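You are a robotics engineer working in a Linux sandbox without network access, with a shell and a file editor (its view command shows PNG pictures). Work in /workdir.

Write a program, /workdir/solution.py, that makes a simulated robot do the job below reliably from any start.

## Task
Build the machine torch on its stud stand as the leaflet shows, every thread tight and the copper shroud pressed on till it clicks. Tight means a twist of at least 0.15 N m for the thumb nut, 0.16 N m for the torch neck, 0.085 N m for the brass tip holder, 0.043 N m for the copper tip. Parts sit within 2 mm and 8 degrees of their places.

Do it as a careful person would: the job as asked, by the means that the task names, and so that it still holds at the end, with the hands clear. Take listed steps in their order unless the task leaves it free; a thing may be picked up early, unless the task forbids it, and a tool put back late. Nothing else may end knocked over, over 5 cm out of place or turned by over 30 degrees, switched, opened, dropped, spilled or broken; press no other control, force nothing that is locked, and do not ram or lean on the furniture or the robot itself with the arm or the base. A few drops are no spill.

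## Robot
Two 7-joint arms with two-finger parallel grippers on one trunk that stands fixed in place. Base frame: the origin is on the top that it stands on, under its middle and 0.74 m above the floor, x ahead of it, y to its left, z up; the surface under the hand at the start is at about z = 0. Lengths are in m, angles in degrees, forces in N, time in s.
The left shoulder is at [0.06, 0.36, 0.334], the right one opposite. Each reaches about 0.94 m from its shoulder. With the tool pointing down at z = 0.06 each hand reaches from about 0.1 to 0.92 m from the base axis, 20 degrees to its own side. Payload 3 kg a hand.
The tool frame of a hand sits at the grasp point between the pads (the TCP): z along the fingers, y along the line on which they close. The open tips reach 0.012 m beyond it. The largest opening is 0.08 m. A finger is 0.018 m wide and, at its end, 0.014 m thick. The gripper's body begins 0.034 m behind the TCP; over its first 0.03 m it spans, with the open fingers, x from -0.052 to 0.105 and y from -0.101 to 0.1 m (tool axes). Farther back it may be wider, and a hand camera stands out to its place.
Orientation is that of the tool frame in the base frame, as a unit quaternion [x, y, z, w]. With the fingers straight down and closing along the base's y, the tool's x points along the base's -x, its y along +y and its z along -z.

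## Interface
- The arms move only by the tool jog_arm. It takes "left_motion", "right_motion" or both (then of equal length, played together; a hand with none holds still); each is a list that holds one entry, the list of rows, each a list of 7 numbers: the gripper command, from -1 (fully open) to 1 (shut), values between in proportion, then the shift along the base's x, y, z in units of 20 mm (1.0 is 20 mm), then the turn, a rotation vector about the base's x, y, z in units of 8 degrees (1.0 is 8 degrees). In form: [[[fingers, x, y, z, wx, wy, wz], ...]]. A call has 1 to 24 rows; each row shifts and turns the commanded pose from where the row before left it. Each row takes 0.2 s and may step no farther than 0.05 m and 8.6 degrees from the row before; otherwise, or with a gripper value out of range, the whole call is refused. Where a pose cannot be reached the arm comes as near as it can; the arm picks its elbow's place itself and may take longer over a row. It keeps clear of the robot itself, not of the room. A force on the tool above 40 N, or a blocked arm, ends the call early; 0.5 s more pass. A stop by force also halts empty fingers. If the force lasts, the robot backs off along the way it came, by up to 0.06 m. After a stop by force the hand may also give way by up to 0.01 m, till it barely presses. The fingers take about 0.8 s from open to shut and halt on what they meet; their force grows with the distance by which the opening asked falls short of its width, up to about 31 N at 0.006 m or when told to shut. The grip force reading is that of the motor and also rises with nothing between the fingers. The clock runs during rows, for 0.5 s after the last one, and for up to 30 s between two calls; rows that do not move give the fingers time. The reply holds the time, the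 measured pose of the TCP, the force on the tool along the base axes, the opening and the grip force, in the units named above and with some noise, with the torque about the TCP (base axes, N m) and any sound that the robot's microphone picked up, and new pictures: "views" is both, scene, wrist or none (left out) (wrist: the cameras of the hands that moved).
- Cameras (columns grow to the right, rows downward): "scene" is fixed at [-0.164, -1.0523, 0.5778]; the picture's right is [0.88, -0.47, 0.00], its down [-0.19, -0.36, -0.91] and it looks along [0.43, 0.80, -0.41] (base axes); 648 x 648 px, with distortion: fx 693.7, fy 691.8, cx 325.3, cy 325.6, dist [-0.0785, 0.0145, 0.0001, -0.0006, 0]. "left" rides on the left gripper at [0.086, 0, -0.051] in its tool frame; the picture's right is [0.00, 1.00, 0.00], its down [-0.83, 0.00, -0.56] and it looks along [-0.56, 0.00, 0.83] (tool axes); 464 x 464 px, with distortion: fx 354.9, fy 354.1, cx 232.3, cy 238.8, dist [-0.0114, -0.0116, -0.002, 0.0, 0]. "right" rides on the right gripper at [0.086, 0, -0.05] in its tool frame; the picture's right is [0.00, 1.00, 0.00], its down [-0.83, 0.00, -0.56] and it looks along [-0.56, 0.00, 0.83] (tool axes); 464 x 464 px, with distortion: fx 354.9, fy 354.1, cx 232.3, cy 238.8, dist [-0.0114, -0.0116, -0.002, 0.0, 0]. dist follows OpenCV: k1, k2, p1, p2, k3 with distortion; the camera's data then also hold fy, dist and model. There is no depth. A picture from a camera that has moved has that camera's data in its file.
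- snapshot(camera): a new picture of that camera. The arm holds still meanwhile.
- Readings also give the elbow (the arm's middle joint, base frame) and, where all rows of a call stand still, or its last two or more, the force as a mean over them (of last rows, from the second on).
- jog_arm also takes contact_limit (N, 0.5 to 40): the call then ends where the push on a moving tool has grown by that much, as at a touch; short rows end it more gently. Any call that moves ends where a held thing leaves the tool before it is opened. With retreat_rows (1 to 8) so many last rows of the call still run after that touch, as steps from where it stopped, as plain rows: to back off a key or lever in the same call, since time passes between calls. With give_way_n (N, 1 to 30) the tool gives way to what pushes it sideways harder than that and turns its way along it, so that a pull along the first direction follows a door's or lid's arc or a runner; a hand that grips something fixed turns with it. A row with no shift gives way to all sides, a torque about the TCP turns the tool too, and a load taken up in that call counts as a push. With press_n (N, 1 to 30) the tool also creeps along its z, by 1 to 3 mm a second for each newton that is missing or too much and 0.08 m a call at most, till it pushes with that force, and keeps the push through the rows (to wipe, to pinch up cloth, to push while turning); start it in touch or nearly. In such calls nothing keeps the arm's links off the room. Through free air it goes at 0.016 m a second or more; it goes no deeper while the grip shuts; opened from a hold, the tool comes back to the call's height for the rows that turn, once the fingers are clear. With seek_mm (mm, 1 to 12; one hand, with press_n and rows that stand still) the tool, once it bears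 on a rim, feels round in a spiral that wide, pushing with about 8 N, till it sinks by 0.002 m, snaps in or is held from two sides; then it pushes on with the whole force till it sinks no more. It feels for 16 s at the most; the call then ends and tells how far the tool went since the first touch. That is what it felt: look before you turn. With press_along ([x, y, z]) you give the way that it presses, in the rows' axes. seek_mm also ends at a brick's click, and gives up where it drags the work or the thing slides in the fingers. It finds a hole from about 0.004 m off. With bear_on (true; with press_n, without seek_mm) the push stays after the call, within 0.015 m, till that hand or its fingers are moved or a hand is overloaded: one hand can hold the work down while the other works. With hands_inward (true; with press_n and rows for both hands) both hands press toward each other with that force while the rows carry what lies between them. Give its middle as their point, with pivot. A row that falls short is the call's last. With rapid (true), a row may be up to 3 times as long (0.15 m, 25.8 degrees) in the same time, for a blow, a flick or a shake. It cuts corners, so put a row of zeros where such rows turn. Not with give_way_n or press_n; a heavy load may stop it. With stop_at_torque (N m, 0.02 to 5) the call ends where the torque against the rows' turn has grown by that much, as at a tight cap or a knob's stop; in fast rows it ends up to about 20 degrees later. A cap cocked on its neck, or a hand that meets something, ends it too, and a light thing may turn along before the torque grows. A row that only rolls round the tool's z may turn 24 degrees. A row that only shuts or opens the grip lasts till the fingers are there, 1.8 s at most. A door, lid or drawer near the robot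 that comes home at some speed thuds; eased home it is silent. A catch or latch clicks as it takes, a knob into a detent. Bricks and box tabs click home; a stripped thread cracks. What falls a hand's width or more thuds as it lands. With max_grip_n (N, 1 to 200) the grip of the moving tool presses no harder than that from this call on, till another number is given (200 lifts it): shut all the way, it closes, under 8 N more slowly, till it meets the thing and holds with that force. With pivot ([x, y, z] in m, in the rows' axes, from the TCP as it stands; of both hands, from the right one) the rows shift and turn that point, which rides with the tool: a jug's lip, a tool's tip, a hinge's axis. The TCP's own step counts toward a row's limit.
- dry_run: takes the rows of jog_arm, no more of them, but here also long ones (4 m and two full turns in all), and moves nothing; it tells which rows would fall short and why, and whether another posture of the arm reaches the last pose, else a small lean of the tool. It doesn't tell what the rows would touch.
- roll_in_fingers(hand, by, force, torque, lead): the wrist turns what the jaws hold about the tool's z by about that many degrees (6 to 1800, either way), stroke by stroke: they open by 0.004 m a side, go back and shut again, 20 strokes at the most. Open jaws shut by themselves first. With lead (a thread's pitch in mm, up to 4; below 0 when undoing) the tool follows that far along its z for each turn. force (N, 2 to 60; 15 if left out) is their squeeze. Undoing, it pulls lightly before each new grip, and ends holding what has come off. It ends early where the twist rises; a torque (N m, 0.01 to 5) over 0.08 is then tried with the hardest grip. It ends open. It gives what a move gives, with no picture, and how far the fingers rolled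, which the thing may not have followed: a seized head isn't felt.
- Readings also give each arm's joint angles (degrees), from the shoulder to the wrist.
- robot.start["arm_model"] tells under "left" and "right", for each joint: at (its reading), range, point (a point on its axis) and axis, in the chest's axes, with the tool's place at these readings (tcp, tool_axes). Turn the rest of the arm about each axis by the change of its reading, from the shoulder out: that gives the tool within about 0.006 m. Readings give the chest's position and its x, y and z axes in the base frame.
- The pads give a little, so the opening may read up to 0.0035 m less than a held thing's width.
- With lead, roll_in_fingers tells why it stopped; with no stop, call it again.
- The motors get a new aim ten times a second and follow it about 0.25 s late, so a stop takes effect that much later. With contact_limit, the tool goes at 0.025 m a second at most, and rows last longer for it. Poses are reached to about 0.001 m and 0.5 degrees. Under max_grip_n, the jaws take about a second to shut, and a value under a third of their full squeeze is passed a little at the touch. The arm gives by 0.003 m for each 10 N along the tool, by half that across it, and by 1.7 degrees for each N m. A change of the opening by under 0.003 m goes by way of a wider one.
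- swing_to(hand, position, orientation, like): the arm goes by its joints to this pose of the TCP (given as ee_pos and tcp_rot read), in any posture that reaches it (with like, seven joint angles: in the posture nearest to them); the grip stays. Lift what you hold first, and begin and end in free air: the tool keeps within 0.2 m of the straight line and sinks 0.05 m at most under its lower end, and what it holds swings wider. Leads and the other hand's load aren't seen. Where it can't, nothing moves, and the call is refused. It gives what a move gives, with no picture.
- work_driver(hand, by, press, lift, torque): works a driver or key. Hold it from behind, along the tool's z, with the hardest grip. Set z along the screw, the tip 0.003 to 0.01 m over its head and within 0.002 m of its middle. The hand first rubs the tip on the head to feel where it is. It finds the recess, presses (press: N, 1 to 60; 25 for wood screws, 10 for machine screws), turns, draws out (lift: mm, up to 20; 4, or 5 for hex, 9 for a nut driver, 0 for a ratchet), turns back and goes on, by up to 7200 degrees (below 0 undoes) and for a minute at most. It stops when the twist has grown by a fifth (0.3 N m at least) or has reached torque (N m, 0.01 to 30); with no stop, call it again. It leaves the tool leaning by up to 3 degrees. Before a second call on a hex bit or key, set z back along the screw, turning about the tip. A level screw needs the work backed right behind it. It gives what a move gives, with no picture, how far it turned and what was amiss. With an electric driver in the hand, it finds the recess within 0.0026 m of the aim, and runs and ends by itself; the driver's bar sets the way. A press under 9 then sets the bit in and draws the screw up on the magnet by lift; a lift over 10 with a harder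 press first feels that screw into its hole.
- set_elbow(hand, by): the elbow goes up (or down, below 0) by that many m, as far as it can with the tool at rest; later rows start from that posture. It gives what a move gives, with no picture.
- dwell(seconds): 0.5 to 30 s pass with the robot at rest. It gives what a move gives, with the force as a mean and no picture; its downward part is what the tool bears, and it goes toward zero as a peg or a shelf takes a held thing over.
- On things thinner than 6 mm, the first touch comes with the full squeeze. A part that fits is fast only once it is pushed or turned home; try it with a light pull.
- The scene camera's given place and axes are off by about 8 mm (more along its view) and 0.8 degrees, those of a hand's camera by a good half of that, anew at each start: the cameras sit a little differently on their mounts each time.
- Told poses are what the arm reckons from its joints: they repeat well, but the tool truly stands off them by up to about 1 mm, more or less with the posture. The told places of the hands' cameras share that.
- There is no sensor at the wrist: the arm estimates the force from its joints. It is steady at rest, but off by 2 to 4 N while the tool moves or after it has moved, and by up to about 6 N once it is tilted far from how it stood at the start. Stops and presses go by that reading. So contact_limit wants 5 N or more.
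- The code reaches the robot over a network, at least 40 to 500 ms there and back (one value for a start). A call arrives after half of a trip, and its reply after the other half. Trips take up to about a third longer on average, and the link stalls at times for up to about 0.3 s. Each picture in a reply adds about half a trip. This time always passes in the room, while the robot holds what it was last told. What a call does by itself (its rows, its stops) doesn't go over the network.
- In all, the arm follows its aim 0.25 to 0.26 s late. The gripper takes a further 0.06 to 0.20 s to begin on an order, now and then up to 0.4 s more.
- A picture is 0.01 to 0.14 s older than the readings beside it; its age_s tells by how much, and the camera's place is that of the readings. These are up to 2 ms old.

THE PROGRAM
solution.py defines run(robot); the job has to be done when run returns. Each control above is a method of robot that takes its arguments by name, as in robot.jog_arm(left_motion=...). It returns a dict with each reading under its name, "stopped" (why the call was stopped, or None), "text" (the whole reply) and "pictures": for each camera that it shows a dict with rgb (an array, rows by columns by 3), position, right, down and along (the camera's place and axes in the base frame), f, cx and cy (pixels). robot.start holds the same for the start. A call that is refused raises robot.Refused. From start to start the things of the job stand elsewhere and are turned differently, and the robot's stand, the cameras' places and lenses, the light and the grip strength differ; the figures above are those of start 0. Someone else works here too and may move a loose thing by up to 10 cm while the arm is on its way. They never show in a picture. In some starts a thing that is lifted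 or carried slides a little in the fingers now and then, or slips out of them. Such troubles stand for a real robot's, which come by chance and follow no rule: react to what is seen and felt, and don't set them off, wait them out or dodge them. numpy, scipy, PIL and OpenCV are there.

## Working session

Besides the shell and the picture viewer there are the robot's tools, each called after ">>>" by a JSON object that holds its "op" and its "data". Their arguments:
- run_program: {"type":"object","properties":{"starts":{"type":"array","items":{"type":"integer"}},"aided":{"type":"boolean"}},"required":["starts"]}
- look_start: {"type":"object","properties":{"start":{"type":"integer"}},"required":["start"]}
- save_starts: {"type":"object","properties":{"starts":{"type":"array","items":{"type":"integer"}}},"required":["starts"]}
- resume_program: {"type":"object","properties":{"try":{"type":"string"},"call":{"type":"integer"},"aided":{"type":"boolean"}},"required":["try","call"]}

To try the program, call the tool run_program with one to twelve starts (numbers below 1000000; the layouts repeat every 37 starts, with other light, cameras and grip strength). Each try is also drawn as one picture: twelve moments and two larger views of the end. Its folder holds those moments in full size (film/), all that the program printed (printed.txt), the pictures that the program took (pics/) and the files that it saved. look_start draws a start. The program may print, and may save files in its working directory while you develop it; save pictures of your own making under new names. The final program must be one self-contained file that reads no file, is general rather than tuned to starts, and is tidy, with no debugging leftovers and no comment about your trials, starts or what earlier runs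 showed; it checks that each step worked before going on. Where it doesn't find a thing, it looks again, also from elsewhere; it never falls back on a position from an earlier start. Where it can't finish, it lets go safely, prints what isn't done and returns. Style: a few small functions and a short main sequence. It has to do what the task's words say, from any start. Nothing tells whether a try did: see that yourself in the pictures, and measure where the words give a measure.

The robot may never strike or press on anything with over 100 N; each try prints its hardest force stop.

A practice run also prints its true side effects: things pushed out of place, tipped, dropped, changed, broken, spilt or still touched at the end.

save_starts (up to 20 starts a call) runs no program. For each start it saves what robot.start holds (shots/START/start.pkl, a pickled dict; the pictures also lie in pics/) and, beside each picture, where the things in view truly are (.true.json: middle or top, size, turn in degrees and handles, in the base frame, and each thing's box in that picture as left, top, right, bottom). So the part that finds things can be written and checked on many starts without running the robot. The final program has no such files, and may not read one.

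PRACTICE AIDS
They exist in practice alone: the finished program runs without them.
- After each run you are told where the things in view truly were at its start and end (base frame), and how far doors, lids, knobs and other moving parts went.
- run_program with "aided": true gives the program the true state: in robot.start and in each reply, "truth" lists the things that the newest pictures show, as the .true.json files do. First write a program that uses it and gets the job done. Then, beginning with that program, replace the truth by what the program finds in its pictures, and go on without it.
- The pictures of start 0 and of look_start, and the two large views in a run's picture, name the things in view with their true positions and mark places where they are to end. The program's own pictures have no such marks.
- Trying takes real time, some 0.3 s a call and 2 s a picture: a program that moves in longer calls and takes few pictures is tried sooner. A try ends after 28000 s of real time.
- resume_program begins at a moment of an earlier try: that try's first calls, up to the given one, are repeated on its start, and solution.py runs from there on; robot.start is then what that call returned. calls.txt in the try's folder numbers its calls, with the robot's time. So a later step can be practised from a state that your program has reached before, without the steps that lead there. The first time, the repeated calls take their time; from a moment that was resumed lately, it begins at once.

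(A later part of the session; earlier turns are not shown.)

```bash
cd /workdir; cat src/d_arm.py
```

```text
# ------------------------------------------------------------------ arms

def balls(xs, ys, zs, r):
    return [(x * MM, y * MM, z * MM, r * MM) for x in xs for y in ys for z in zs]


HAND_BALLS = np.array(
    balls((-9, 9), range(-88, 89, 16), (-46,), 13) + balls((0,), range(-80, 81, 20), (-62, -82), 23)
    + balls((-41,), (-12, 0, 12), (-44, -56), 13) + balls((92,), (0,), (-56,), 24) + balls((55,), (0,), (-74,), 14)
    + balls((0,), (0,), (-130, -165, -200, -240), 47) + balls((0,), (60,), (-123,), 30))
FINGER_BALLS = np.array(
    balls((-6, 0, 6), (3, 7, 11), (9,), 3) + balls((-8, 0, 8), (0.5,), (11.5,), 0.5) + balls((-5, 5), (4, 10), (3, -4), 4.3)
    + balls((-4, 4), (12,), (-13,), 6.5) + balls((-4, 4), (16,), (-21,), 6.5) + balls((-4, 4), (20,), (-29,), 6.5))
POST_BALLS = np.array(balls((0,), (0,), (20, 60), 50) + balls((50,), (0,), (80,), 35)
                      + balls((-10,), (0,), range(100, 900, 40), 32))
LINK_RADII = np.array([90, 98, 74, 74, 62, 62, 62, 60, 60, 60, 60, 60, 58, 58, 58, 40, 40, 40, 53, 56]) * MM
GUARD = 0.014   # the robot lets its parts come no nearer to each other
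TRUNK_LINKS, WRIST_LINKS = 10, 15   # balls before the first never meet the table; the hand may meet them
ELBOWS = np.array([[-0.7 * bend, 15, bend, 120, 0, 50, 0] for bend in (0, -35, 35, -75, 75)]
                  + [[side * 10, 25, side * 10, 150, side * 145, -10, 0] for side in (-1, 1)])   # wrist turned over


def gripper_balls(gap):
    finger = FINGER_BALLS + [0, gap / 2, 0, 0]
    return np.vstack([finger, finger * [1, -1, 1, 1], HAND_BALLS])


def ball_gap(a, ra, b, rb):
    """The least gap between two sets of balls, for each posture of a batch."""
    square = (a * a).sum(-1)[..., :, None] + (b * b).sum(-1)[..., None, :] - 2 * a @ np.swapaxes(b, -1, -2)
    return (np.sqrt(np.maximum(square, 0)) - ra[:, None] - rb).min(axis=(-1, -2))


class Chain:
    """The kinematics of one arm, for batches of postures (joint angles in degrees)."""

    def __init__(self, model, chest):
        self.zero = np.array(model["at"])
        self.low, self.high = np.array(model["range"]).T
        self.points = apply(chest, model["point"])
        self.axes = unit(np.array(model["axis"]) @ chest[:3, :3].T)
        x, _, z = np.array(model["tool_axes"])
        self.tool = chest @ frame(model["tcp"], z, x)
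        self.clockwise = np.sign(self.axes[6] @ self.tool[:3, 2])   # the way in which the last joint does up a thread

    def forward(self, Q):
        """Tool poses, joint points and joint axes."""
        turns = np.radians(np.atleast_2d(Q) - self.zero)[:, :, None, None]
        T = np.tile(np.eye(4), (len(turns), 1, 1))
        points, axes = [], []
        for i, (point, axis) in enumerate(zip(self.points, self.axes)):
            points.append(T[:, :3, :3] @ point + T[:, :3, 3])
            axes.append(T[:, :3, :3] @ axis)
            K = np.zeros((4, 4))
            K[:3, :3], K[:3, 3] = np.cross(np.eye(3), axis), np.cross(point, axis)
            T = T @ (np.eye(4) + np.sin(turns[:, i]) * K + (1 - np.cos(turns[:, i])) * (K @ K))
        return T @ self.tool, np.stack(points, 1), np.stack(axes, 1)

    def solve(self, goals, Q, rounds=4, free=False):
        """Postures near Q that reach the goals, and which of them do. If free, the last joint may wrap round."""
        Q = np.array(Q, float)
        for i in range(rounds + 1):
            T, points, axes = self.forward(Q)
            twist = Rotation.from_matrix(goals[:, :3, :3] @ np.swapaxes(T[:, :3, :3], 1, 2)).as_rotvec()
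            error = np.hstack([goals[:, :3, 3] - T[:, :3, 3], 0.3 * twist])
            if i == rounds:
                break
            J = np.concatenate([np.cross(axes, T[:, None, :3, 3] - points), 0.3 * axes], axis=2)
            eased = J * np.array([1, 1, 0.05 if free else 1, 1, 1, 1, 1])[:, None]
            square = np.swapaxes(J, 1, 2) @ eased + 1e-4 * np.eye(6)
            step = np.degrees(eased @ np.linalg.solve(square, error[..., None]))[..., 0]
            Q += step * np.minimum(1, 35 / np.maximum(np.abs(step).max(1, keepdims=True), 1e-9))
            Q[:, :6] = np.clip(Q[:, :6], self.low[:6] + 2, self.high[:6] - 2)
        if free:
            middle = (self.low[6] + self.high[6]) / 2
            Q[:, 6] = (Q[:, 6] - middle + 180) % 360 - 180 + middle
        return Q, (np.linalg.norm(error, axis=1) < 0.4 * MM) & (self.slack(Q) > 1.5)

    def slack(self, Q):
        return np.minimum(Q - self.low, self.high - Q).min(-1)

    def wound(self, Q):
        """How far the last joint has gone clockwise from its stop."""
        return (Q[..., 6] - (self.low[6] if self.clockwise > 0 else self.high[6])) * self.clockwise

    def postures(self, goals, seeds=ELBOWS):
        """Postures for each goal, one from each seed that leads there: (index of the goal, posture)."""
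        index = np.repeat(np.arange(len(goals)), len(seeds))
        wrist = goals[index, :3, 3] - 0.2 * goals[index, :3, 2] - self.points[1]
        Q = np.tile(seeds, (len(goals), 1))
        Q[:, 0] += np.degrees(np.arctan2(wrist[:, 1], wrist[:, 0])) * self.axes[0, 2]
        T = self.forward(Q)[0]
        x = np.einsum("nij,ni->nj", T[:, :3, :3], goals[index, :3, 0])
        Q[:, 6] += np.degrees(np.arctan2(x[:, 1], x[:, 0])) * self.clockwise
        Q, good = self.solve(goals[index], Q, rounds=18, free=True)
        return index[good], Q[good]

    def links(self, Q):
        """Tool poses and the middles of the balls that stand for the links, from the foot to the wrist."""
        T, P, A = self.forward(Q)
        shoulder, upper, elbow, wrist = P[:, 1], P[:, 2], P[:, 3], P[:, 5]
        fore = wrist + ((elbow - wrist) * A[:, 4]).sum(1, keepdims=True) * A[:, 4]
        foot = shoulder * [1, 1, 0]
        middles = [foot + [0, 0, 0.05], foot + [-0.08, 0, 0.05], foot + 0.14 * UP, foot + 0.21 * UP]
        middles += [shoulder + s * A[:, 1] for s in (-0.07, 0, 0.07)]
        middles += [shoulder + t * (upper - shoulder) for t in (0.35, 0.55, 0.75)]
        middles += [elbow + s * A[:, 3] for s in (-0.055, 0.055)]
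        middles += [fore + t * (wrist - fore) for t in (0.15, 0.3, 0.43)]
        middles += [fore + t * (wrist - fore) + 0.075 * A[:, 5] for t in (0.55, 0.7, 0.85)]
        middles += [wrist + s * A[:, 5] for s in (0.08, 0.02)]
        return T, np.stack(middles, 1)


class Arm:
    """One arm: its readings, what it holds, how near it comes to things, and its moves."""

    def __init__(self, cell, side):
        self.cell, self.side = cell, side
        start = cell.readings
        self.chain = Chain(start["arm_model"][side], pose(start["chest position"], np.array(start["chest axes"]).T))
        self.foot = self.chain.points[1] * [1, 1, 0]
        self.aim, self.opening = self.T, self.gap   # what the arm and the fingers were last told
        self.load = None        # the held thing, with its pose in the tool frame
        self.mount = np.eye(4)  # the camera's true pose in the frame of its told one
        self.white = None       # the table's colour, as the camera sees it

    def reading(self, name):
        return np.array(self.cell.readings[f"{self.side}_{name}"])

    @property
    def q(self):
        return self.reading("joint angles")

    @property
    def T(self):
        return pose(self.reading("ee_pos"), Rotation.from_quat(self.reading("tcp_rot")).as_matrix())

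    @property
    def gap(self):
        return float(self.reading("finger_gap"))

    @property
    def carried(self):
        """A list of the held thing, as it is in the room."""
        return [] if self.load is None else [Thing(self.load.kind, self.T @ self.load.T)]

    @property
    def other(self):
        return next(arm for arm in self.cell.arms if arm is not self)

    def body(self, Q, gap, tool=None):
        """Middles and radii of the balls of the links and the gripper."""
        T, links = self.chain.links(Q)
        T = T if tool is None else tool[None]
        hand = gripper_balls(gap)
        middles = hand[:, :3] @ np.swapaxes(T[:, :3, :3], 1, 2) + T[:, None, :3, 3]
        return np.concatenate([links, middles], axis=1), np.r_[LINK_RADII, hand[:, 3]]

    def robot_gap(self, Q, opening=None, other_q=None):
        """The gap to the robot's own body, for each posture."""
        P, r = self.body(Q, self.opening if opening is None else opening)
        big = r > 0.012
        big[len(LINK_RADII):len(LINK_RADII) + 2 * len(FINGER_BALLS):6] = True
        P, r = P[:, big], r[big]
        theirs, their_r = self.other.body(self.other.q if other_q is None else other_q, self.other.opening)
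        fixed, fixed_r = np.vstack([theirs[0, big], POST_BALLS[:, :3]]), np.r_[their_r[big], POST_BALLS[:, 3]]
        own = ball_gap(P[:, :TRUNK_LINKS - 1], r[:TRUNK_LINKS - 1], P[:, WRIST_LINKS + 1:], r[WRIST_LINKS + 1:])
        return np.minimum(own, ball_gap(P[:, 7:], r[7:], fixed, fixed_r))

    def room_gap(self, Q):
        """The gap of the arm and its load to the table and the things on it, for each posture."""
        P, r = self.body(Q, self.opening)
        gap = (self.cell.distance(P[:, TRUNK_LINKS:], (), 0.1) - r[TRUNK_LINKS:]).min(1)
        if self.load is not None:
            corners = apply(self.chain.forward(Q)[0] @ self.load.T, self.load.shape.corners)
            gap = np.minimum(gap, self.cell.distance(corners).min(1))
        return gap

    # -- moves

    def rows(self, goal, speed=1.0):
        shift, twist = goal[:3, 3] - self.aim[:3, 3], turn_of(goal[:3, :3] @ self.aim[:3, :3].T)
        n = max(1, math.ceil(max(np.linalg.norm(shift) / 0.03, np.linalg.norm(twist) / 8) / speed))
        return [[1 - self.opening / 0.04, *(shift / n / 0.02).tolist(), *(twist / n / 8).tolist()]] * n

    def jog(self, rows, **options):
        for i in range(0, len(rows), 24):
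            reply = self.cell.call("jog_arm", **{self.side + "_motion": [rows[i:i + 24]]}, **options)
            step = np.sum(rows[i:i + 24], axis=0)[1:] * np.repeat([0.02, math.radians(8)], 3)
            if "row's line" in str(reply["stopped"]):
                self.aim = shifted(self.aim, unit(step[:3]) * (unit(step[:3]) @ (self.T - self.aim)[:3, 3]))
            elif reply["stopped"] or "press_n" in options or "out of reach" in reply["text"]:
                self.aim = self.T
            else:
                self.aim = nudged(self.aim, step)
            self.check_load(reply)
            if reply["stopped"]:
                break
        return reply

    def check_load(self, reply):
        """After a stop or a change of the opening, feels whether the load is still between the fingers."""
        if self.load is not None and (reply["stopped"] or self.gap < self.load.shape.width - 4 * MM):
            self.cell.call("jog_arm", **{self.side + "_motion": [[[1, 0, 0, 0, 0, 0, 0]]]})
            if self.gap < 3 * MM:
                kind, self.load, self.cell.last_seen = self.load.kind, None, self.T[:3, 3] * [1, 1, 0]
                raise Mishap(f"the {kind} slipped out of the fingers")

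    def slide(self, goal, speed=1.0, **options):
        """Goes straight to the goal."""
        return self.jog(self.rows(goal, speed), **options)

    def back_off(self, by, speed=1.0):
        self.slide(self.aim @ pose([0, 0, -by]), speed)

    def set_fingers(self, opening, **options):
        self.opening = float(np.clip(opening, 0, 0.08))
        return self.jog([[1 - self.opening / 0.04, 0, 0, 0, 0, 0, 0]], **options)

    def follow(self, Q, goals, steps=5):
        """The postures in which the arm gets from Q straight to the goals, and which of them it reaches."""
        T = self.chain.forward(Q)[0]
        twist = Rotation.from_matrix(goals[:, :3, :3] @ np.swapaxes(T[:, :3, :3], 1, 2)).as_rotvec()
        good, trail = np.ones(len(T), bool), []
        for t in np.linspace(0, 1, steps + 1)[1:]:
            between = T + t * (goals - T)
            between[:, :3, :3] = Rotation.from_rotvec(t * twist).as_matrix() @ T[:, :3, :3]
            Q, reached = self.chain.solve(between, np.atleast_2d(Q), rounds=3)
            good &= reached
            trail.append(Q)
        return np.stack(trail, 1), good

    def ways_in(self, goals, starts, opening):
        """Postures at the starts from which the arm goes straight to the goals: (index of the goal, posture, cost)."""
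        index, Q = self.chain.postures(goals)
        if not len(Q):
            return index, Q, np.zeros(0)
        trail, good = self.follow(Q, starts[index], 3)
        first, resting = trail[:, -1], self.other.rest(goals[0, :3, 3])
        links = self.chain.links(Q)[1][:, TRUNK_LINKS:]
        room = (self.cell.distance(links, (), 0.1) - LINK_RADII[TRUNK_LINKS:]).min(1)
        near = np.minimum(self.robot_gap(Q, opening, resting), self.robot_gap(first, opening, resting))
        cost = self.effort(first) + np.maximum(0, 12 - self.chain.slack(Q)) / 6 + np.maximum(0, 0.03 - near) * 150
        good &= (room > 0.008) & (near > GUARD) & (self.chain.slack(Q) > 3)
        return index[good], first[good], cost[good]

    def margin(self, Q, other_q=None):
        """By how much the postures keep clearer than a free move needs."""
        return np.minimum(self.room_gap(Q) - 0.02, self.robot_gap(Q, None, other_q) - 0.02)

    def leg_is_clear(self, a, b):
        Q = np.linspace(a, b, 3 + int(np.abs(b - a).max() / 2.5))
        T = self.chain.forward(Q)[0]
        z, margin = T[:, 2, 3], self.margin(Q)
        from_end = [np.linalg.norm(T[:, :3, 3] - T[i, :3, 3], axis=1) for i in (0, -1)]
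        need = np.minimum(0, np.minimum(margin[0] + 0.2 * from_end[0], margin[-1] + 0.2 * from_end[1]) - 0.002)
        return (margin >= need).all() and z.min() > min(z[0], z[-1]) - 0.04

    def stations(self, q):
        """Postures above q, by way of which the arm may leave or reach it."""
        T = self.chain.forward(q)[0][0]
        toward = unit((self.foot + [0.35, 0, 0] - T[:3, 3]) * [1, 1, 0])
        goals = np.array([shifted(T, h * (UP + k * toward)) for h in (0.04, 0.08, 0.14, 0.22, 0.32) for k in (0, 0.6)])
        trail, good = self.follow(np.tile(q, (len(goals), 1)), goals)
        return [s for s in trail[good, -1] if self.margin(s)[0] > 0 and self.leg_is_clear(q, s)]

    def route(self, goal):
        """Postures that lead to the goal by clear legs, or None."""
        q = self.q
        if self.leg_is_clear(q, goal):
            return [goal]
        starts, ends = [q] + self.stations(q), [goal] + self.stations(goal)
        pairs = sorted(((i, j) for i in range(len(starts)) for j in range(len(ends))), key=lambda ij: max(ij) + sum(ij))
        for i, j in pairs[1:40]:
            if self.leg_is_clear(starts[i], ends[j]):
                return [starts[i]] * (i > 0) + [ends[j]] * (j > 0) + [goal]
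        middle = (starts[-1] + ends[-1]) / 2 + [0, -15, 0, -15, 0, 15, 0]
        vias = middle + np.random.default_rng(0).normal(0, 25, (80, 7))
        for via in vias[(self.chain.slack(vias) > 5) & (self.margin(vias) > 0)]:
            if self.leg_is_clear(starts[-1], via) and self.leg_is_clear(via, ends[-1]):
                return starts[1:][-1:] + [via] + ends[1:][-1:] + [goal]
        return None

    def travel(self, goal):
        """Swings to the posture by a clear way. Tells whether it got there."""
        route = self.route(goal)
        if route is None:
            return False
        for end in route:
            q = self.q
            legs = math.ceil(np.abs((end - q) / [50, 50, 50, 50, 70, 70, 150]).max())
            for stop in np.linspace(q, end, legs + 1)[1:]:
                T = self.chain.forward(stop)[0][0]
                try:
                    reply = self.cell.call("swing_to", hand=self.side, position=T[:3, 3].tolist(), like=stop.tolist(),
                                           orientation=Rotation.from_matrix(T[:3, :3]).as_quat().tolist())
                except self.cell.robot.Refused:
                    return False
                self.aim = self.T if reply["stopped"] else T
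                self.check_load(reply)
                if reply["stopped"]:
                    return False
        return True

    def effort(self, Q):
        """What speaks against each posture: a long way, a joint near its end, the elbow aside, the wrist turned over."""
        way = np.abs((Q - self.q) * [1, 1, 1, 1, 0.6, 0.6, 0.35]).max(1)
        return way / 100 + np.maximum(0, 12 - self.chain.slack(Q)) / 12 + np.abs(Q[:, 2]) / 80 + (np.abs(Q[:, 4]) / 130) ** 2

    def go_to_any(self, goals, costs=None):
        """Travels to the easiest of the goals that is clear. Gives its index, or None."""
        goals = np.array(goals)
        index, Q = self.chain.postures(goals)
        trail, near = self.follow(np.tile(self.q, (len(goals), 1)), goals)
        index, Q = np.r_[index, np.flatnonzero(near)], np.vstack([Q, trail[near, -1]])
        if not len(Q):
            return None
        cost = self.effort(Q) + (0 if costs is None else np.asarray(costs)[index])
        cost[self.margin(Q) < -0.005] = np.inf
        for k in np.argsort(cost)[:5]:
            if np.isfinite(cost[k]) and self.travel(Q[k]):
                return index[k]
        return None

    def unease(self, point):
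        """How badly the arm is placed for work at the point."""
        reach = np.linalg.norm((point - self.foot)[:2])
        return max(0.36 - reach, 1.5 * (reach - 0.55), 0) + 0.08 * (self.bearing < self.other.bearing)

    @property
    def bearing(self):
        """The way in which the arm points: 0 is straight ahead, below 0 is outward."""
        return self.q[0] + self.q[2]

    def rest(self, point):
        """A posture that is out of the way while the other arm works at the point."""
        toward = math.degrees(math.atan2(point[1] - self.foot[1], point[0] - self.foot[0])) * self.chain.axes[0, 2]
        return np.array([np.clip(toward - 110, -150, -50), 10, 0, 120, 0, 50, -45])

    def make_room(self, point):
        rest = self.rest(point)
        if np.abs(self.q - rest)[[1, 3, 5]].max() > 12 or self.bearing > rest[0] + 12:
            if not self.travel(np.r_[rest[:6], self.q[6]]) and not self.travel(rest):
                raise Mishap(f"the {self.side} arm finds no way to its resting place")


class Cell:
    """The robot and what is known of the things around it."""

    def __init__(self, robot):
        self.robot, self.readings = robot, dict(robot.start)
        self.things = []        # all that is known to stand on the table
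        self.built = []         # of these, the stand and the parts that are in their places
        self.in_work = None     # the part that is on its place but not yet checked or tight
        self.mistaken = []      # what a closer look did not bear out
        self.last_seen = None   # the place where a part went missing
        self.sounds, self.mishaps = [], 0
        self.arms = [Arm(self, "left"), Arm(self, "right")]

    def call(self, name, **arguments):
        reply = getattr(self.robot, name)(**arguments)
        self.readings.update(reply)
        self.sounds.append(str(reply.get("heard", "")))
        return reply

    @property
    def loose(self):
        return [thing for thing in self.things if thing.kind in PARTS and thing not in self.built]

    def whim(self, count):
        """Random costs that grow with the mishaps of the present step, so that a new try goes another way."""
        return np.random.default_rng(self.mishaps).random(count) * min(self.mishaps, 3)

    def around(self, thing):
        """The other things that are near enough to hide it."""
        return [other for other in self.things
                if other is not thing and other.distance(thing.middle[None], 0.3)[0] < 0.1 + thing.shape.size]

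    def hand_gap(self, tools, gap, skip=(), within=0.012):
        """How near a gripper with that opening comes to the table and the things, at each of the tool poses."""
        hand = gripper_balls(gap)
        P = hand[:, :3] @ np.swapaxes(tools[:, :3, :3], 1, 2) + tools[:, None, :3, 3]
        small = hand[:, 3] < 0.01
        return np.minimum(within, np.minimum(
            (self.distance(P[:, small], skip, within + 0.007) - hand[small, 3]).min(1),
            (self.distance(P[:, ~small], skip, within + 0.05) - hand[~small, 3]).min(1) - 0.002))

    def distance(self, P, skip=(), within=0.05):
        """How far the points are from the table, the wall behind it and the things."""
        low, high = P.reshape(-1, 3).min(0) - within, P.reshape(-1, 3).max(0) + within
        gaps = [thing.distance(P, within) for thing in self.things
                if thing not in skip and (thing.box[0] < high).all() and (thing.box[1] > low).all()]
        return np.min(gaps + [P[..., 2], 0.74 - P[..., 0]], axis=0)
```

```bash
cd /workdir; cat src/e_eyes.py src/f_plan.py
```

```text
# ------------------------------------------------------------------ looking

CAMERA = frame([0.0861, 0, -0.0501], [-0.5626, 0, 0.8267], [0, 1, 0])   # in the tool frame


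def sight(bearing, dip):
    return heading(bearing) * math.cos(math.radians(dip)) - UP * math.sin(math.radians(dip))


def viewpoint(target, bearing, dip, distance, roll=0):
    """The tool pose whose camera looks at the target along that bearing and dip."""
    along = sight(bearing, dip)
    return frame(target - distance * along, along, turn(along, roll) @ heading(bearing + 90)) @ inv(CAMERA)


def look(arm):
    """A picture of the arm's camera, with the robot's own parts masked."""
    view = View(arm.cell.call("snapshot", camera=arm.side)["pictures"][arm.side], arm)
    bodies = [each.body(each.q, each.gap, each.T) for each in arm.cell.arms]
    P = np.vstack([middles[0] for middles, _ in bodies] + [POST_BALLS[:, :3]])
    radii = np.concatenate([radii for _, radii in bodies] + [POST_BALLS[:, 3]])
    local = apply(inv(view.T), P)
    for i in np.argsort(-local[:, 2]):
        (x, y, depth), radius = local[i], radii[i]
        if depth > 1.3 * radius and max(abs(x), abs(y)) < 0.7 * depth + radius:
            centre = view.project(P[i]).round().astype(int).tolist()
            cv2.circle(view.robot, centre, round((radius + MM) * view.focal[0] / depth), round(depth / MM), -1)
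    return view


def marks(view):
    """Rays (camera frame) and descriptors of the marks of print in the view."""
    green = cv2.GaussianBlur(view.rgb[..., 1].astype(np.float32), (0, 0), 0.7)
    grey = np.clip(green * 150 / np.percentile(green, 90), 0, 255).astype(np.uint8)
    points, descriptors = cv2.SIFT_create(contrastThreshold=0.02, enable_precise_upscale=True).detectAndCompute(
        grey, (view.robot == 9999).astype(np.uint8))
    if len(points) < 2:
        return np.zeros((0, 3)), np.zeros((0, 128), np.float32)
    return view.rays([p.pt for p in points]), descriptors


def shared_marks(a, b):
    """Rays of the marks on one plane that both views show."""
    pairs = [(m[0].queryIdx, m[0].trainIdx) for m in cv2.BFMatcher().knnMatch(a[1], b[1], k=2)
             if len(m) == 2 and m[0].distance < 0.75 * m[1].distance]
    if len(pairs) < 20:
        return np.zeros((2, 0, 3))
    rays = np.array([a[0][[i for i, _ in pairs]], b[0][[j for _, j in pairs]]])
    good = cv2.findHomography(rays[0, :, :2].copy(), rays[1, :, :2].copy(), cv2.RANSAC, 1 / 355)[1][:, 0] > 0
    return rays[:, good & (good.sum() >= 18)]


def solve_print(views, matches, arms):
    """Corrects the cameras' mounts so that the print lies on one plane in all views. Gives its points and normal."""
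    def on_plane(x):
        mounts = {arm: nudged(np.eye(4), x[6 * k:6 * k + 6]) for k, arm in enumerate(arms)}
        cameras = [view.told @ mounts[view.arm] for view in views]
        points, errors = [], [x[:12] / np.tile(np.repeat([0.01, 0.02], 3), 2)]
        for i, j, (a, b) in matches:
            rays, eye = a @ cameras[i][:3, :3].T, cameras[i][:3, 3]
            points.append(eye + rays * ((1 - eye @ x[12:]) / (rays @ x[12:]))[:, None])
            seen = apply(inv(cameras[j]), points[-1])
            errors.append(355 * (seen[:, :2] / seen[:, 2:] - b[:, :2]).ravel() * min(1, 6 / math.sqrt(len(a))))
        return np.concatenate(errors), np.vstack(points), mounts

    x = least_squares(lambda x: on_plane(x)[0], np.r_[np.zeros(12), 1.9, 0, -1], loss="soft_l1", x_scale="jac").x
    _, points, mounts = on_plane(x)
    for arm in arms:
        arm.mount = mounts[arm]
    for view in views:
        view.T = view.told @ view.arm.mount
    return points, unit(x[12:])


def read_leaflet(cell):
    """Both cameras look at the leaflet from all round: that tells how they sit on the hands, and where it stands."""
    views, found, matches = [], [], []
    target = np.array([0.58, 0.0, 0.12])
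    for arm in cell.arms:
        arm.other.make_room(target)
        outward = np.sign(arm.foot[1])
        for bearing, dip, distance, roll, aside in ((0, 40, 0.42, 0, 0), (-25, 40, 0.40, 70, 0), (10, 45, 0.27, 0, 0.08),
                                                    (-35, 45, 0.30, -70, -0.08), (0, 50, 0.26, 90, -0.08),
                                                    (20, 40, 0.38, -90, 0.05), (-10, 62, 0.3, 180, 0)):
            goals = [viewpoint(target + [0, aside * outward, 0], bearing * outward, dip + more, distance + back, roll * outward)
                     for more in (0, 10, 20) for back in (0, 0.05, 0.1)]
            if arm.go_to_any(goals, np.arange(9) / 2) is None:
                continue
            views.append(look(arm))
            found.append(marks(views[-1]))
            matches += [(len(found) - 1, j, shared_marks(found[-1], found[j])) for j in range(len(found) - 1)]
            matches = [match for match in matches if match[2].size]
            if len(views) <= 3 and matches:
                rays = matches[-1][2][0] @ views[matches[-1][0]].T[:3, :3].T
                eye = views[matches[-1][0]].eye
                target[1] = np.median(eye[1] + rays[:, 1] * (target[0] - eye[0]) / rays[:, 0])
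    if any(sum(views[i].arm is arm for i, _, _ in matches) < 4 for arm in cell.arms):
        raise Failed("the leaflet is not in sight")
    points, normal = solve_print(views, matches, cell.arms)
    across = unit(np.cross(UP, normal))
    middle = np.median(points, axis=0)
    middle += across * (np.percentile(points @ across, [0.5, 99.5]).mean() - middle @ across)
    slope = np.cross(normal, across)
    return Thing("leaflet", frame(middle + slope * (0.13 - middle[2]) / slope[2], normal, slope))


def table_colour(views):
    """The commonest colour in the views."""
    rgb = np.concatenate([view.rgb[:340:4, ::4].reshape(-1, 3) for view in views]) + 1.0
    colour = np.median(rgb, axis=0)
    for tolerance in (0.3, 0.15, 0.1, 0.07):
        off = np.log(rgb / colour)
        colour = np.median(rgb[(np.ptp(off, axis=1) < tolerance) & (np.abs(off[:, 1]) < 0.4)], axis=0)
    return colour


def look_at(arm, target, bearing, dip, distance):
    """A view of the target from about that side, as a list; empty if the arm finds no place for it."""
    options = grid(np.array([0, -25, 25]), np.array([0, -12, 12]), np.array([0, 0.04]), np.arange(0, 360, 45))
    goals = [viewpoint(target, bearing + b, dip + d, distance + back, roll) for b, d, back, roll in options]
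    return [] if arm.go_to_any(goals, np.abs(options) @ [0.04, 0.08, 20, 0]) is None else [look(arm)]


def survey(cell, offset=0.0):
    """Pictures of the whole table top, in two rows."""
    stops = [(0.39, y, 0) for y in (0.08, 0.24, 0.4, 0.56)] + [(0.22, y, 180) for y in (0.64, 0.48, 0.32, 0.16, 0)]
    views = []
    for arm in sorted(cell.arms, key=lambda arm: -arm.q[0]):
        arm.other.make_room(arm.foot * 0.2 + 0.3 * X)
        own = [view for x, y, bearing in stops
               for view in look_at(arm, np.array([x, y * np.sign(arm.foot[1]) + offset, 0.01]), bearing, 66, 0.29)]
        arm.white = table_colour(own) if arm.white is None else arm.white
        views += own
    return views


def look_across(arm):
    """A view with the hand rolled to one side, as a list; empty if there is no room for that."""
    q, aim = arm.q, arm.aim
    for degrees in (80, -80, 45, -45):
        aside = q + degrees * np.eye(7)[6]
        if arm.chain.slack(aside) > 4 and arm.margin(aside)[0] > -0.01 and arm.leg_is_clear(q, aside) and arm.travel(aside):
            view = look(arm)
            arm.travel(q)
            arm.slide(aim)
            return [view]
    return []


def views_round(cell, point, distance, count=2, others=()):
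    """Pictures of the point from different sides, taken by the arm that is best placed for it."""
    options = grid(np.arange(0, 360, 30), np.array([54, 66, 78]), np.array([0, 0.04, 0.12]), np.array([0, 180]))
    goals = np.array([viewpoint(point, bearing, dip, distance + back, roll) for bearing, dip, back, roll in options])
    probes = point + 0.01 * np.vstack([np.eye(3), -np.eye(3)[:2]])
    costs = options @ [0, 0.04, 25, 0.005] + [6 * hidden(probes, (goal @ CAMERA)[:3, 3], others).mean() for goal in goals]
    views, free = [], np.ones(len(options), bool)
    for arm in sorted(cell.arms, key=lambda arm: arm.unease(point)):
        arm.other.make_room(point)
        while len(views) < count and (k := arm.go_to_any(goals[free], costs[free])) is not None:
            views.append(look(arm))
            free &= np.abs((options[:, 0] - options[free][k, 0] + 180) % 360 - 180) > 75
        if len(views) == count:
            break
    return views


def refresh(cell, views, target=None):
    """Brings what is known of the loose parts up to date with the views."""
    for thing in sorted(cell.loose, key=lambda thing: thing is not target):
        others = cell.around(thing)
        middles = [thing.T @ pose(thing.shape.middle)]
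        if thing is target:
            middles += list(climb(thing.kind, thing.middle, [(view, view.unexplained(others)) for view in views], others))
        elif sum(view.outline(thing, others)[-1] > 0.6 for view in views) < 2:
            continue
        seen = settle_on(thing.kind, middles, views, others)
        note('   refresh', thing.kind, thing is target, round(seen.score, 2), (seen.middle * 1000).round(1), ((seen.middle - thing.middle) * 1000).round(1), round(angle(seen.axis, UP)))
        if seen.score > (SURE if thing is target else LIKELY):
            thing.T, thing.score = seen.T, seen.score
        else:
            cell.things.remove(thing)
            cell.mistaken.append(thing)
            cell.last_seen = thing.middle * [1, 1, 0]
    take_stock(views, cell.things, cell.mistaken)


def inspect(cell, thing):
    """Measures a loose part from close by."""
    views = views_round(cell, thing.middle, 0.145 + thing.shape.size, 2, cell.around(thing))
    if len(views) < 2:
        raise Mishap(f"no hand gets a view of the {thing.kind}")
    refresh(cell, views, thing)
    if thing not in cell.things:
        raise Mishap(f"the {thing.kind} is not where it was")


def find(cell, kind):
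    """A loose part of that kind. If none is known, it is looked for: where one went missing, then everywhere."""
    for offset in (None, 0.08, -0.04, 0.0):
        if any(thing.kind == kind for thing in cell.loose):
            break
        if offset is not None:
            refresh(cell, survey(cell, offset))
        elif cell.last_seen is not None:
            refresh(cell, views_round(cell, cell.last_seen, 0.3, 3))
    found = [thing for thing in cell.loose if thing.kind == kind]
    if not found:
        raise Failed(f"no {kind} is in sight")
    return max(found, key=lambda thing: thing.score)

# ------------------------------------------------------------------ planning

DOWN = np.diag([-1.0, 1, -1])   # the axes of a tool that points down
STANDOFF = 0.075                # from here a hand goes straight to a part
HOLD = np.dtype([("T", float, (4, 4)), ("width", float), ("pitch", float), ("cost", float)])   # T: the tool in the part's frame


def opening_for(kind):
    return SHAPES[kind].width + 9 * MM


def backed(tools, by):
    return tools @ pose([0, 0, -by])


def tilt_of(tools):
    return np.degrees(np.arccos(np.clip(-tools[..., 2, 2], -1, 1)))


def band_holds(shape, band):
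    """The ways to hold a part by one of its solids."""
    step = max(1, round((band.z1 - band.z0) / MM / 8)) * MM
    asides = np.array([0, -14, 14, -30, 30] if band.a else [0, -5, 5] if band.r0 < 6 * MM else [0, -4, 4]) * MM
    pitch, x, z = grid(np.arange(-170, 181, 10), asides, np.arange(band.z0 - 3 * MM, band.z1 + 4 * MM, step)).T
    T = backed(pose(np.column_stack([x, 0 * x, z]), turn(Y, pitch) @ DOWN), 4 * MM)
    line = np.arange(band.z0 + 0.25 * MM, band.z1, 0.5 * MM)
    on_pad = (line[:, None] * UP + (np.clip(x, -band.a, band.a)[:, None] * X - T[:, :3, 3])[:, None]) @ T[:, :3, :3]
    inside = np.minimum(9 * MM - np.abs(on_pad[..., 0]), 10 * MM - np.abs(on_pad[..., 2] - 2 * MM))
    touch = np.clip(inside / (3 * MM), 0, 1)
    length = touch.sum(1) / 2   # mm of the band that lie well on the pads
    lever = np.hypot(touch @ line / np.maximum(touch.sum(1), 1) - shape.height / 2, x * (band.a > 0))
    width = 2 * (band.b + band.r0)
    cost = np.maximum(0, 12 - length) / 6 + lever / 0.04 + 2 * (1 - width / shape.width) + np.abs(x) * 100 * (band.a == 0)
    hand = gripper_balls(width)
    P = apply(T, hand[:, :3])
    margins = np.where(hand[:, 3] > 0.01, 4 * MM, -0.5 * MM)
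    clear = (shape.distance(P) - hand[:, 3] > margins).all(1) & (length > 3.5)
    for wider in (solid for solid in shape.solids if solid.b + solid.r0 > band.b + band.r0 + MM):
        clear &= (wider.distance(P) - hand[:, 3]).min(1) > 1.5 * MM
    return np.array(list(zip(T, [width] * len(T), pitch, cost)), HOLD)[clear]


@lru_cache(maxsize=None)
def holds(kind):
    shape = SHAPES[kind]
    bands = [s for s in shape.solids if s.r0 == s.r1 and s.x == 0 and (s.a > 0) == (kind in PLATES) and s.r0 > 4 * MM]
    return np.sort(np.concatenate([band_holds(shape, band) for band in bands]), order="cost")


def symmetries(kind):
    """The turns about its middle that leave a part as it is."""
    shape = SHAPES[kind]
    yaws = turn(UP, np.arange(0, 360, 180 if kind in PLATES else 15 if shape.round else 60))
    R = np.concatenate([yaws, yaws @ turn(X, 180)]) if kind in TWO_ENDED else yaws
    return pose(shape.middle, R) @ pose(-shape.middle)


def hand_room(cell, tools, opening, skip):
    """What speaks against the open hand going to each of the tool poses; infinite where it has no room."""
    cost = np.zeros(len(tools))
    for back, least, weight in ((0, 0.4, 0.1), (7, 1, 0.25), (18, 1.5, 0.1), (35, 2, 0.05), (55, 2, 0.05)):
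        left = np.flatnonzero(np.isfinite(cost))
        if len(left):
            gap = cell.hand_gap(backed(tools[left], back * MM), opening, skip, 6 * MM) / MM
            cost[left] += np.where(gap < least, np.inf, weight * (6 - gap))
    return cost


def reachable(cell, arms, tools, starts, costs, opening, skip):
    """Those tool poses that have room and are in reach, the best first: (cost, index, arm, posture at its start)."""
    order = np.argsort(costs)[:min(np.isfinite(costs).sum(), 4000)]
    pool = []
    for some in np.split(order, [n for n in (100, 300, 700, 1500, 2500) if n < len(order)]):
        room = hand_room(cell, tools[some], opening, skip)
        ceiling = costs[some].max(initial=0) + 3
        some, room = some[np.isfinite(room)], room[np.isfinite(room)]
        for arm in arms if len(some) else ():
            index, Q, effort = arm.ways_in(tools[some], starts[some], opening)
            pool += zip(costs[some[index]] + room[index] + effort, some[index], [arm] * len(Q), Q)
        pool.sort(key=lambda way: way[0])
        while pool and pool[0][0] < ceiling:
            yield pool.pop(0)
    yield from pool


def awkwardness(tools):
    """What speaks against setting a part down with the tool at these slants."""
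    tilt = tilt_of(tools)
    return np.where(tilt > 100, np.inf, np.minimum(tilt / 12, 2 + tilt / 90))


def placing_holds(cell, kind, options, seats, skip):
    """Those holds by which the part can be set down on one of the seats, with that in their cost."""
    tools = (seats[::1 + len(seats) // 13, None] @ options["T"]).reshape(-1, 4, 4)
    cost = awkwardness(tools)
    cost[cost < np.inf] += hand_room(cell, tools[cost < np.inf], opening_for(kind), skip)
    options = options.copy()
    options["cost"] += cost.reshape(-1, max(len(options), 1)).min(0, initial=np.inf)
    return np.sort(options[np.isfinite(options["cost"])], order="cost")


def taking_holds(cell, kind, seats, skip=()):
    """The best few holds of each pitch for a hand that takes the part over to set it on one of the seats."""
    options = placing_holds(cell, kind, holds(kind)[tilt_of(seats[0] @ holds(kind)["T"]) < 35], seats, skip)
    rank = np.array([(options["pitch"][:i] == pitch).sum() for i, pitch in enumerate(options["pitch"])])
    return options[np.argsort(rank + 0.1 * options["cost"])[:40]]


def clear_height(cell, seat, kind):
    """How far above the seat a part is clear of the things round it."""
    near = [thing for thing in cell.things if thing.distance(seat[None, :3, 3], 0.2)[0] < SHAPES[kind].radius + 0.05]
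    bottom = Thing(kind, seat).box[0][2]
    return max([0] + [thing.box[1][2] - bottom for thing in near if thing.kind in PARTS + FIXTURES]) + 0.022


def lookout(tools, height):
    """Where a tool waits, over its place, so that its camera sees the place."""
    return shifted(tools, height * UP - 0.05 * np.sin(np.radians(tilt_of(tools)))[..., None] ** 2 * tools[..., :3, 2])


def ways_to_put(arm, load, seats, skip=(), count=5):
    """Ways to set down a part that is held like the load, the best first: (posture at the lookout, seat)."""
    tools = seats @ inv(load.T)
    starts = lookout(tools, clear_height(arm.cell, seats[0], load.kind))
    ways = reachable(arm.cell, [arm], tools, starts, awkwardness(tools) + arm.cell.whim(len(tools)), opening_for(load.kind), skip)
    return [(posture, seats[k]) for _, (_, k, _, posture) in zip(range(count), ways)]


def hands_gap(giver, giver_opening, takers, taker_opening):
    """The gap between one hand and another, for each pose of the other."""
    a, b = (gripper_balls(opening).astype(np.float32) for opening in (giver_opening, taker_opening))
    return ball_gap(apply((inv(giver) @ takers).astype(np.float32), b[:, :3]), b[:, 3], a[:, :3], a[:, 3])


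def partners(kind, giver, options):
    """Those holds (with T in the part's frame) by which one hand can take the part from another, and their turns."""
    opening, S = opening_for(kind), symmetries(kind)
    turns, index = np.repeat(S, len(options), 0), np.tile(np.arange(len(options)), len(S))
    takers = options[index]
    for giver_back, taker_back in ((0, 0), (0, 10), (10, 0), (0, 25), (25, 0), (0, 50)):
        gap = hands_gap(backed(giver, giver_back * MM), opening, backed(turns @ takers["T"], taker_back * MM), opening)
        takers["cost"] += np.maximum(0, 6 * MM - gap) * 100
        takers, turns = takers[gap > 1.5 * MM], turns[gap > 1.5 * MM]
        if not len(takers):
            break
    order = np.argsort(takers["cost"])
    return takers[order], turns[order]


def plan_pick(cell, thing, seats, skip):
    """The best way to take up the part, for the seats if any: (cost, arm, posture, the part's pose turned to suit, hold)."""
    kind, poses = thing.kind, thing.T @ symmetries(thing.kind)
    options = holds(kind)[(tilt_of(poses[:, None] @ holds(kind)["T"]) < 50).any(0)]
    direct, takers = options, options[:0]
    if seats is not None:
        direct, takers = placing_holds(cell, kind, options, seats, skip), taking_holds(cell, kind, seats, skip)
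        options["cost"] += takers["cost"].min(initial=np.inf) + 6
        options = np.concatenate([direct, options])

    @lru_cache(maxsize=None)
    def leads_on(arm, h):
        if h >= len(direct):
            return len(partners(kind, options["T"][h], takers)[0])
        return seats is None or ways_to_put(arm, Thing(kind, inv(options["T"][h])), seats, skip, 1)

    tools = (poses[:, None] @ options["T"]).reshape(-1, 4, 4)
    costs = np.tile(options["cost"], len(poses)) + (tilt_of(tools) / 30) ** 2 + cell.whim(len(tools))
    costs[(tilt_of(tools) > 50) | (apply(tools, [[-0.009, 0, 0.012], [0.009, 0, 0.012]])[..., 2].min(1) < 0)] = np.inf
    for cost, k, arm, posture in reachable(cell, cell.arms, tools, backed(tools, STANDOFF), costs, opening_for(kind), skip):
        s, h = divmod(k, len(options))
        if leads_on(arm, h):
            return cost, arm, posture, poses[s], options[h]
        if leads_on.cache_info().currsize > 100:
            break
    return None


def meetings(giver, between, count=150):
    """Poses of the giving tool, all over the space between the arms, with the taking tool at between from it."""
    rng, toward = np.random.default_rng(0), unit(giver.other.foot - giver.foot)
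    spread = angle(UP, between[:3, 2])
    points = rng.uniform([0.24, -0.14, 0.16], [0.42, 0.14, 0.34], (count, 3))
    normal = unit(np.cross(UP, between[:3, 2]) + 1e-6 * X)
    own = np.column_stack([np.cross(normal, UP), normal, UP])
    R = (turn(UP, rng.uniform(-50, 50, count)) @ turn(toward, rng.uniform(-25, 25, count))
         @ turn(np.cross(toward, UP), spread * rng.uniform(0.4, 0.9, count)) @ frame(0 * UP, -UP, -toward)[:3, :3] @ own.T)
    return pose(points, R)


def plan_handover(giver, seats):
    """Ways for the other hand to take the load, the best first: (postures of giver and taker, the load turned, hold)."""
    cell, taker, kind = giver.cell, giver.other, giver.load.kind
    options, turns = partners(kind, inv(giver.load.T), taking_holds(cell, kind, seats))
    ways = []
    for hold, load in list(zip(options, giver.load.T @ turns))[:12]:
        between = load @ hold["T"]
        tools = meetings(giver, between, 60)
        index, QA = giver.chain.postures(tools)
        keep = giver.margin(QA, taker.rest(tools[0, :3, 3])) > 0 if len(QA) else []
        index, QA = index[keep], QA[keep]
        for i, QB, effort in zip(*taker.ways_in(tools @ between, backed(tools @ between, STANDOFF), opening_for(kind))):
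            for qa in QA[index == i]:
                cost = hold["cost"] + effort + giver.effort(qa[None])[0] + tools[i, 2, 3] * 6 + tilt_of(tools[i] @ between) / 40
                ways.append((cost, qa, QB, load, hold))
        if len(ways) > 100:
            break
    for _, qa, qb, load, hold in sorted(ways, key=lambda way: way[0])[:60]:
        if taker.margin(qb, qa)[0] > 0:
            yield qa, qb, load, hold


def in_the_way(cell, thing, margin):
    """The loose parts that come nearer than the margin to the thing on its way up."""
    P = apply(thing.T, thing.shape.skin) + np.array([3, 7, 13, 22, 35])[:, None, None] * MM * UP
    return [other for other in cell.loose if other is not thing and other.distance(P).min() < margin]


def free_seats(cell, thing):
    """Poses in which the part, slanted as it is, can rest on the table or a board, well clear of everything."""
    radius = np.linalg.norm((apply(thing.T, thing.shape.corners) - thing.middle)[:, :2], axis=1).max()
    ys = [other.T[1, 3] for other in cell.things]
    xs, ys = np.arange(0.08, 0.58, 0.004), np.arange(min(ys + [-0.44]), max(ys + [0.44]), 0.004)
    points = grid(xs, ys, np.array([6, 16, 24, 36, 50]) * MM).reshape(len(xs), len(ys), 5, 3)
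    filled = cell.distance(points, [thing], 0.004) < 0.002
    on_board = filled[..., 0] & (cell.distance(points[..., 0, :], [t for t in cell.things if "board" not in t.kind]) < -0.002)
    room = np.array([cv2.distanceTransform(np.pad(mask & ~filled[..., 1:].any(-1), 1).astype(np.uint8), cv2.DIST_L2, 5)[1:-1, 1:-1]
                     for mask in (~filled[..., 0], on_board)]) * 0.004 - radius
    level = points[..., 0, :] * [1, 1, 0]
    cost = np.linalg.norm(level - thing.middle, axis=-1) * 3 + np.maximum(0, 0.035 - room) * 150
    for point, reach in [(cell.built[0].T[:3, 3], 0.14 + radius)] + [(arm.foot, 0.24) for arm in cell.arms]:
        cost += np.maximum(0, reach - np.linalg.norm(level - point, axis=-1)) * 100
    cost += np.maximum(0, level[..., 0] - 0.44) * 50 + np.where(room < 4 * MM, np.inf, 0) + cell.whim(cost.size).reshape(cost.shape)
    floor, i, j = np.unravel_index(cost.argmin(), cost.shape)
    spot = level[i, j] + (floor * 12 * MM - thing.box[0][2]) * UP
    return pose(spot, turn(UP, np.arange(0, 360, 30))) @ shifted(thing.T, -thing.middle * [1, 1, 0])
```

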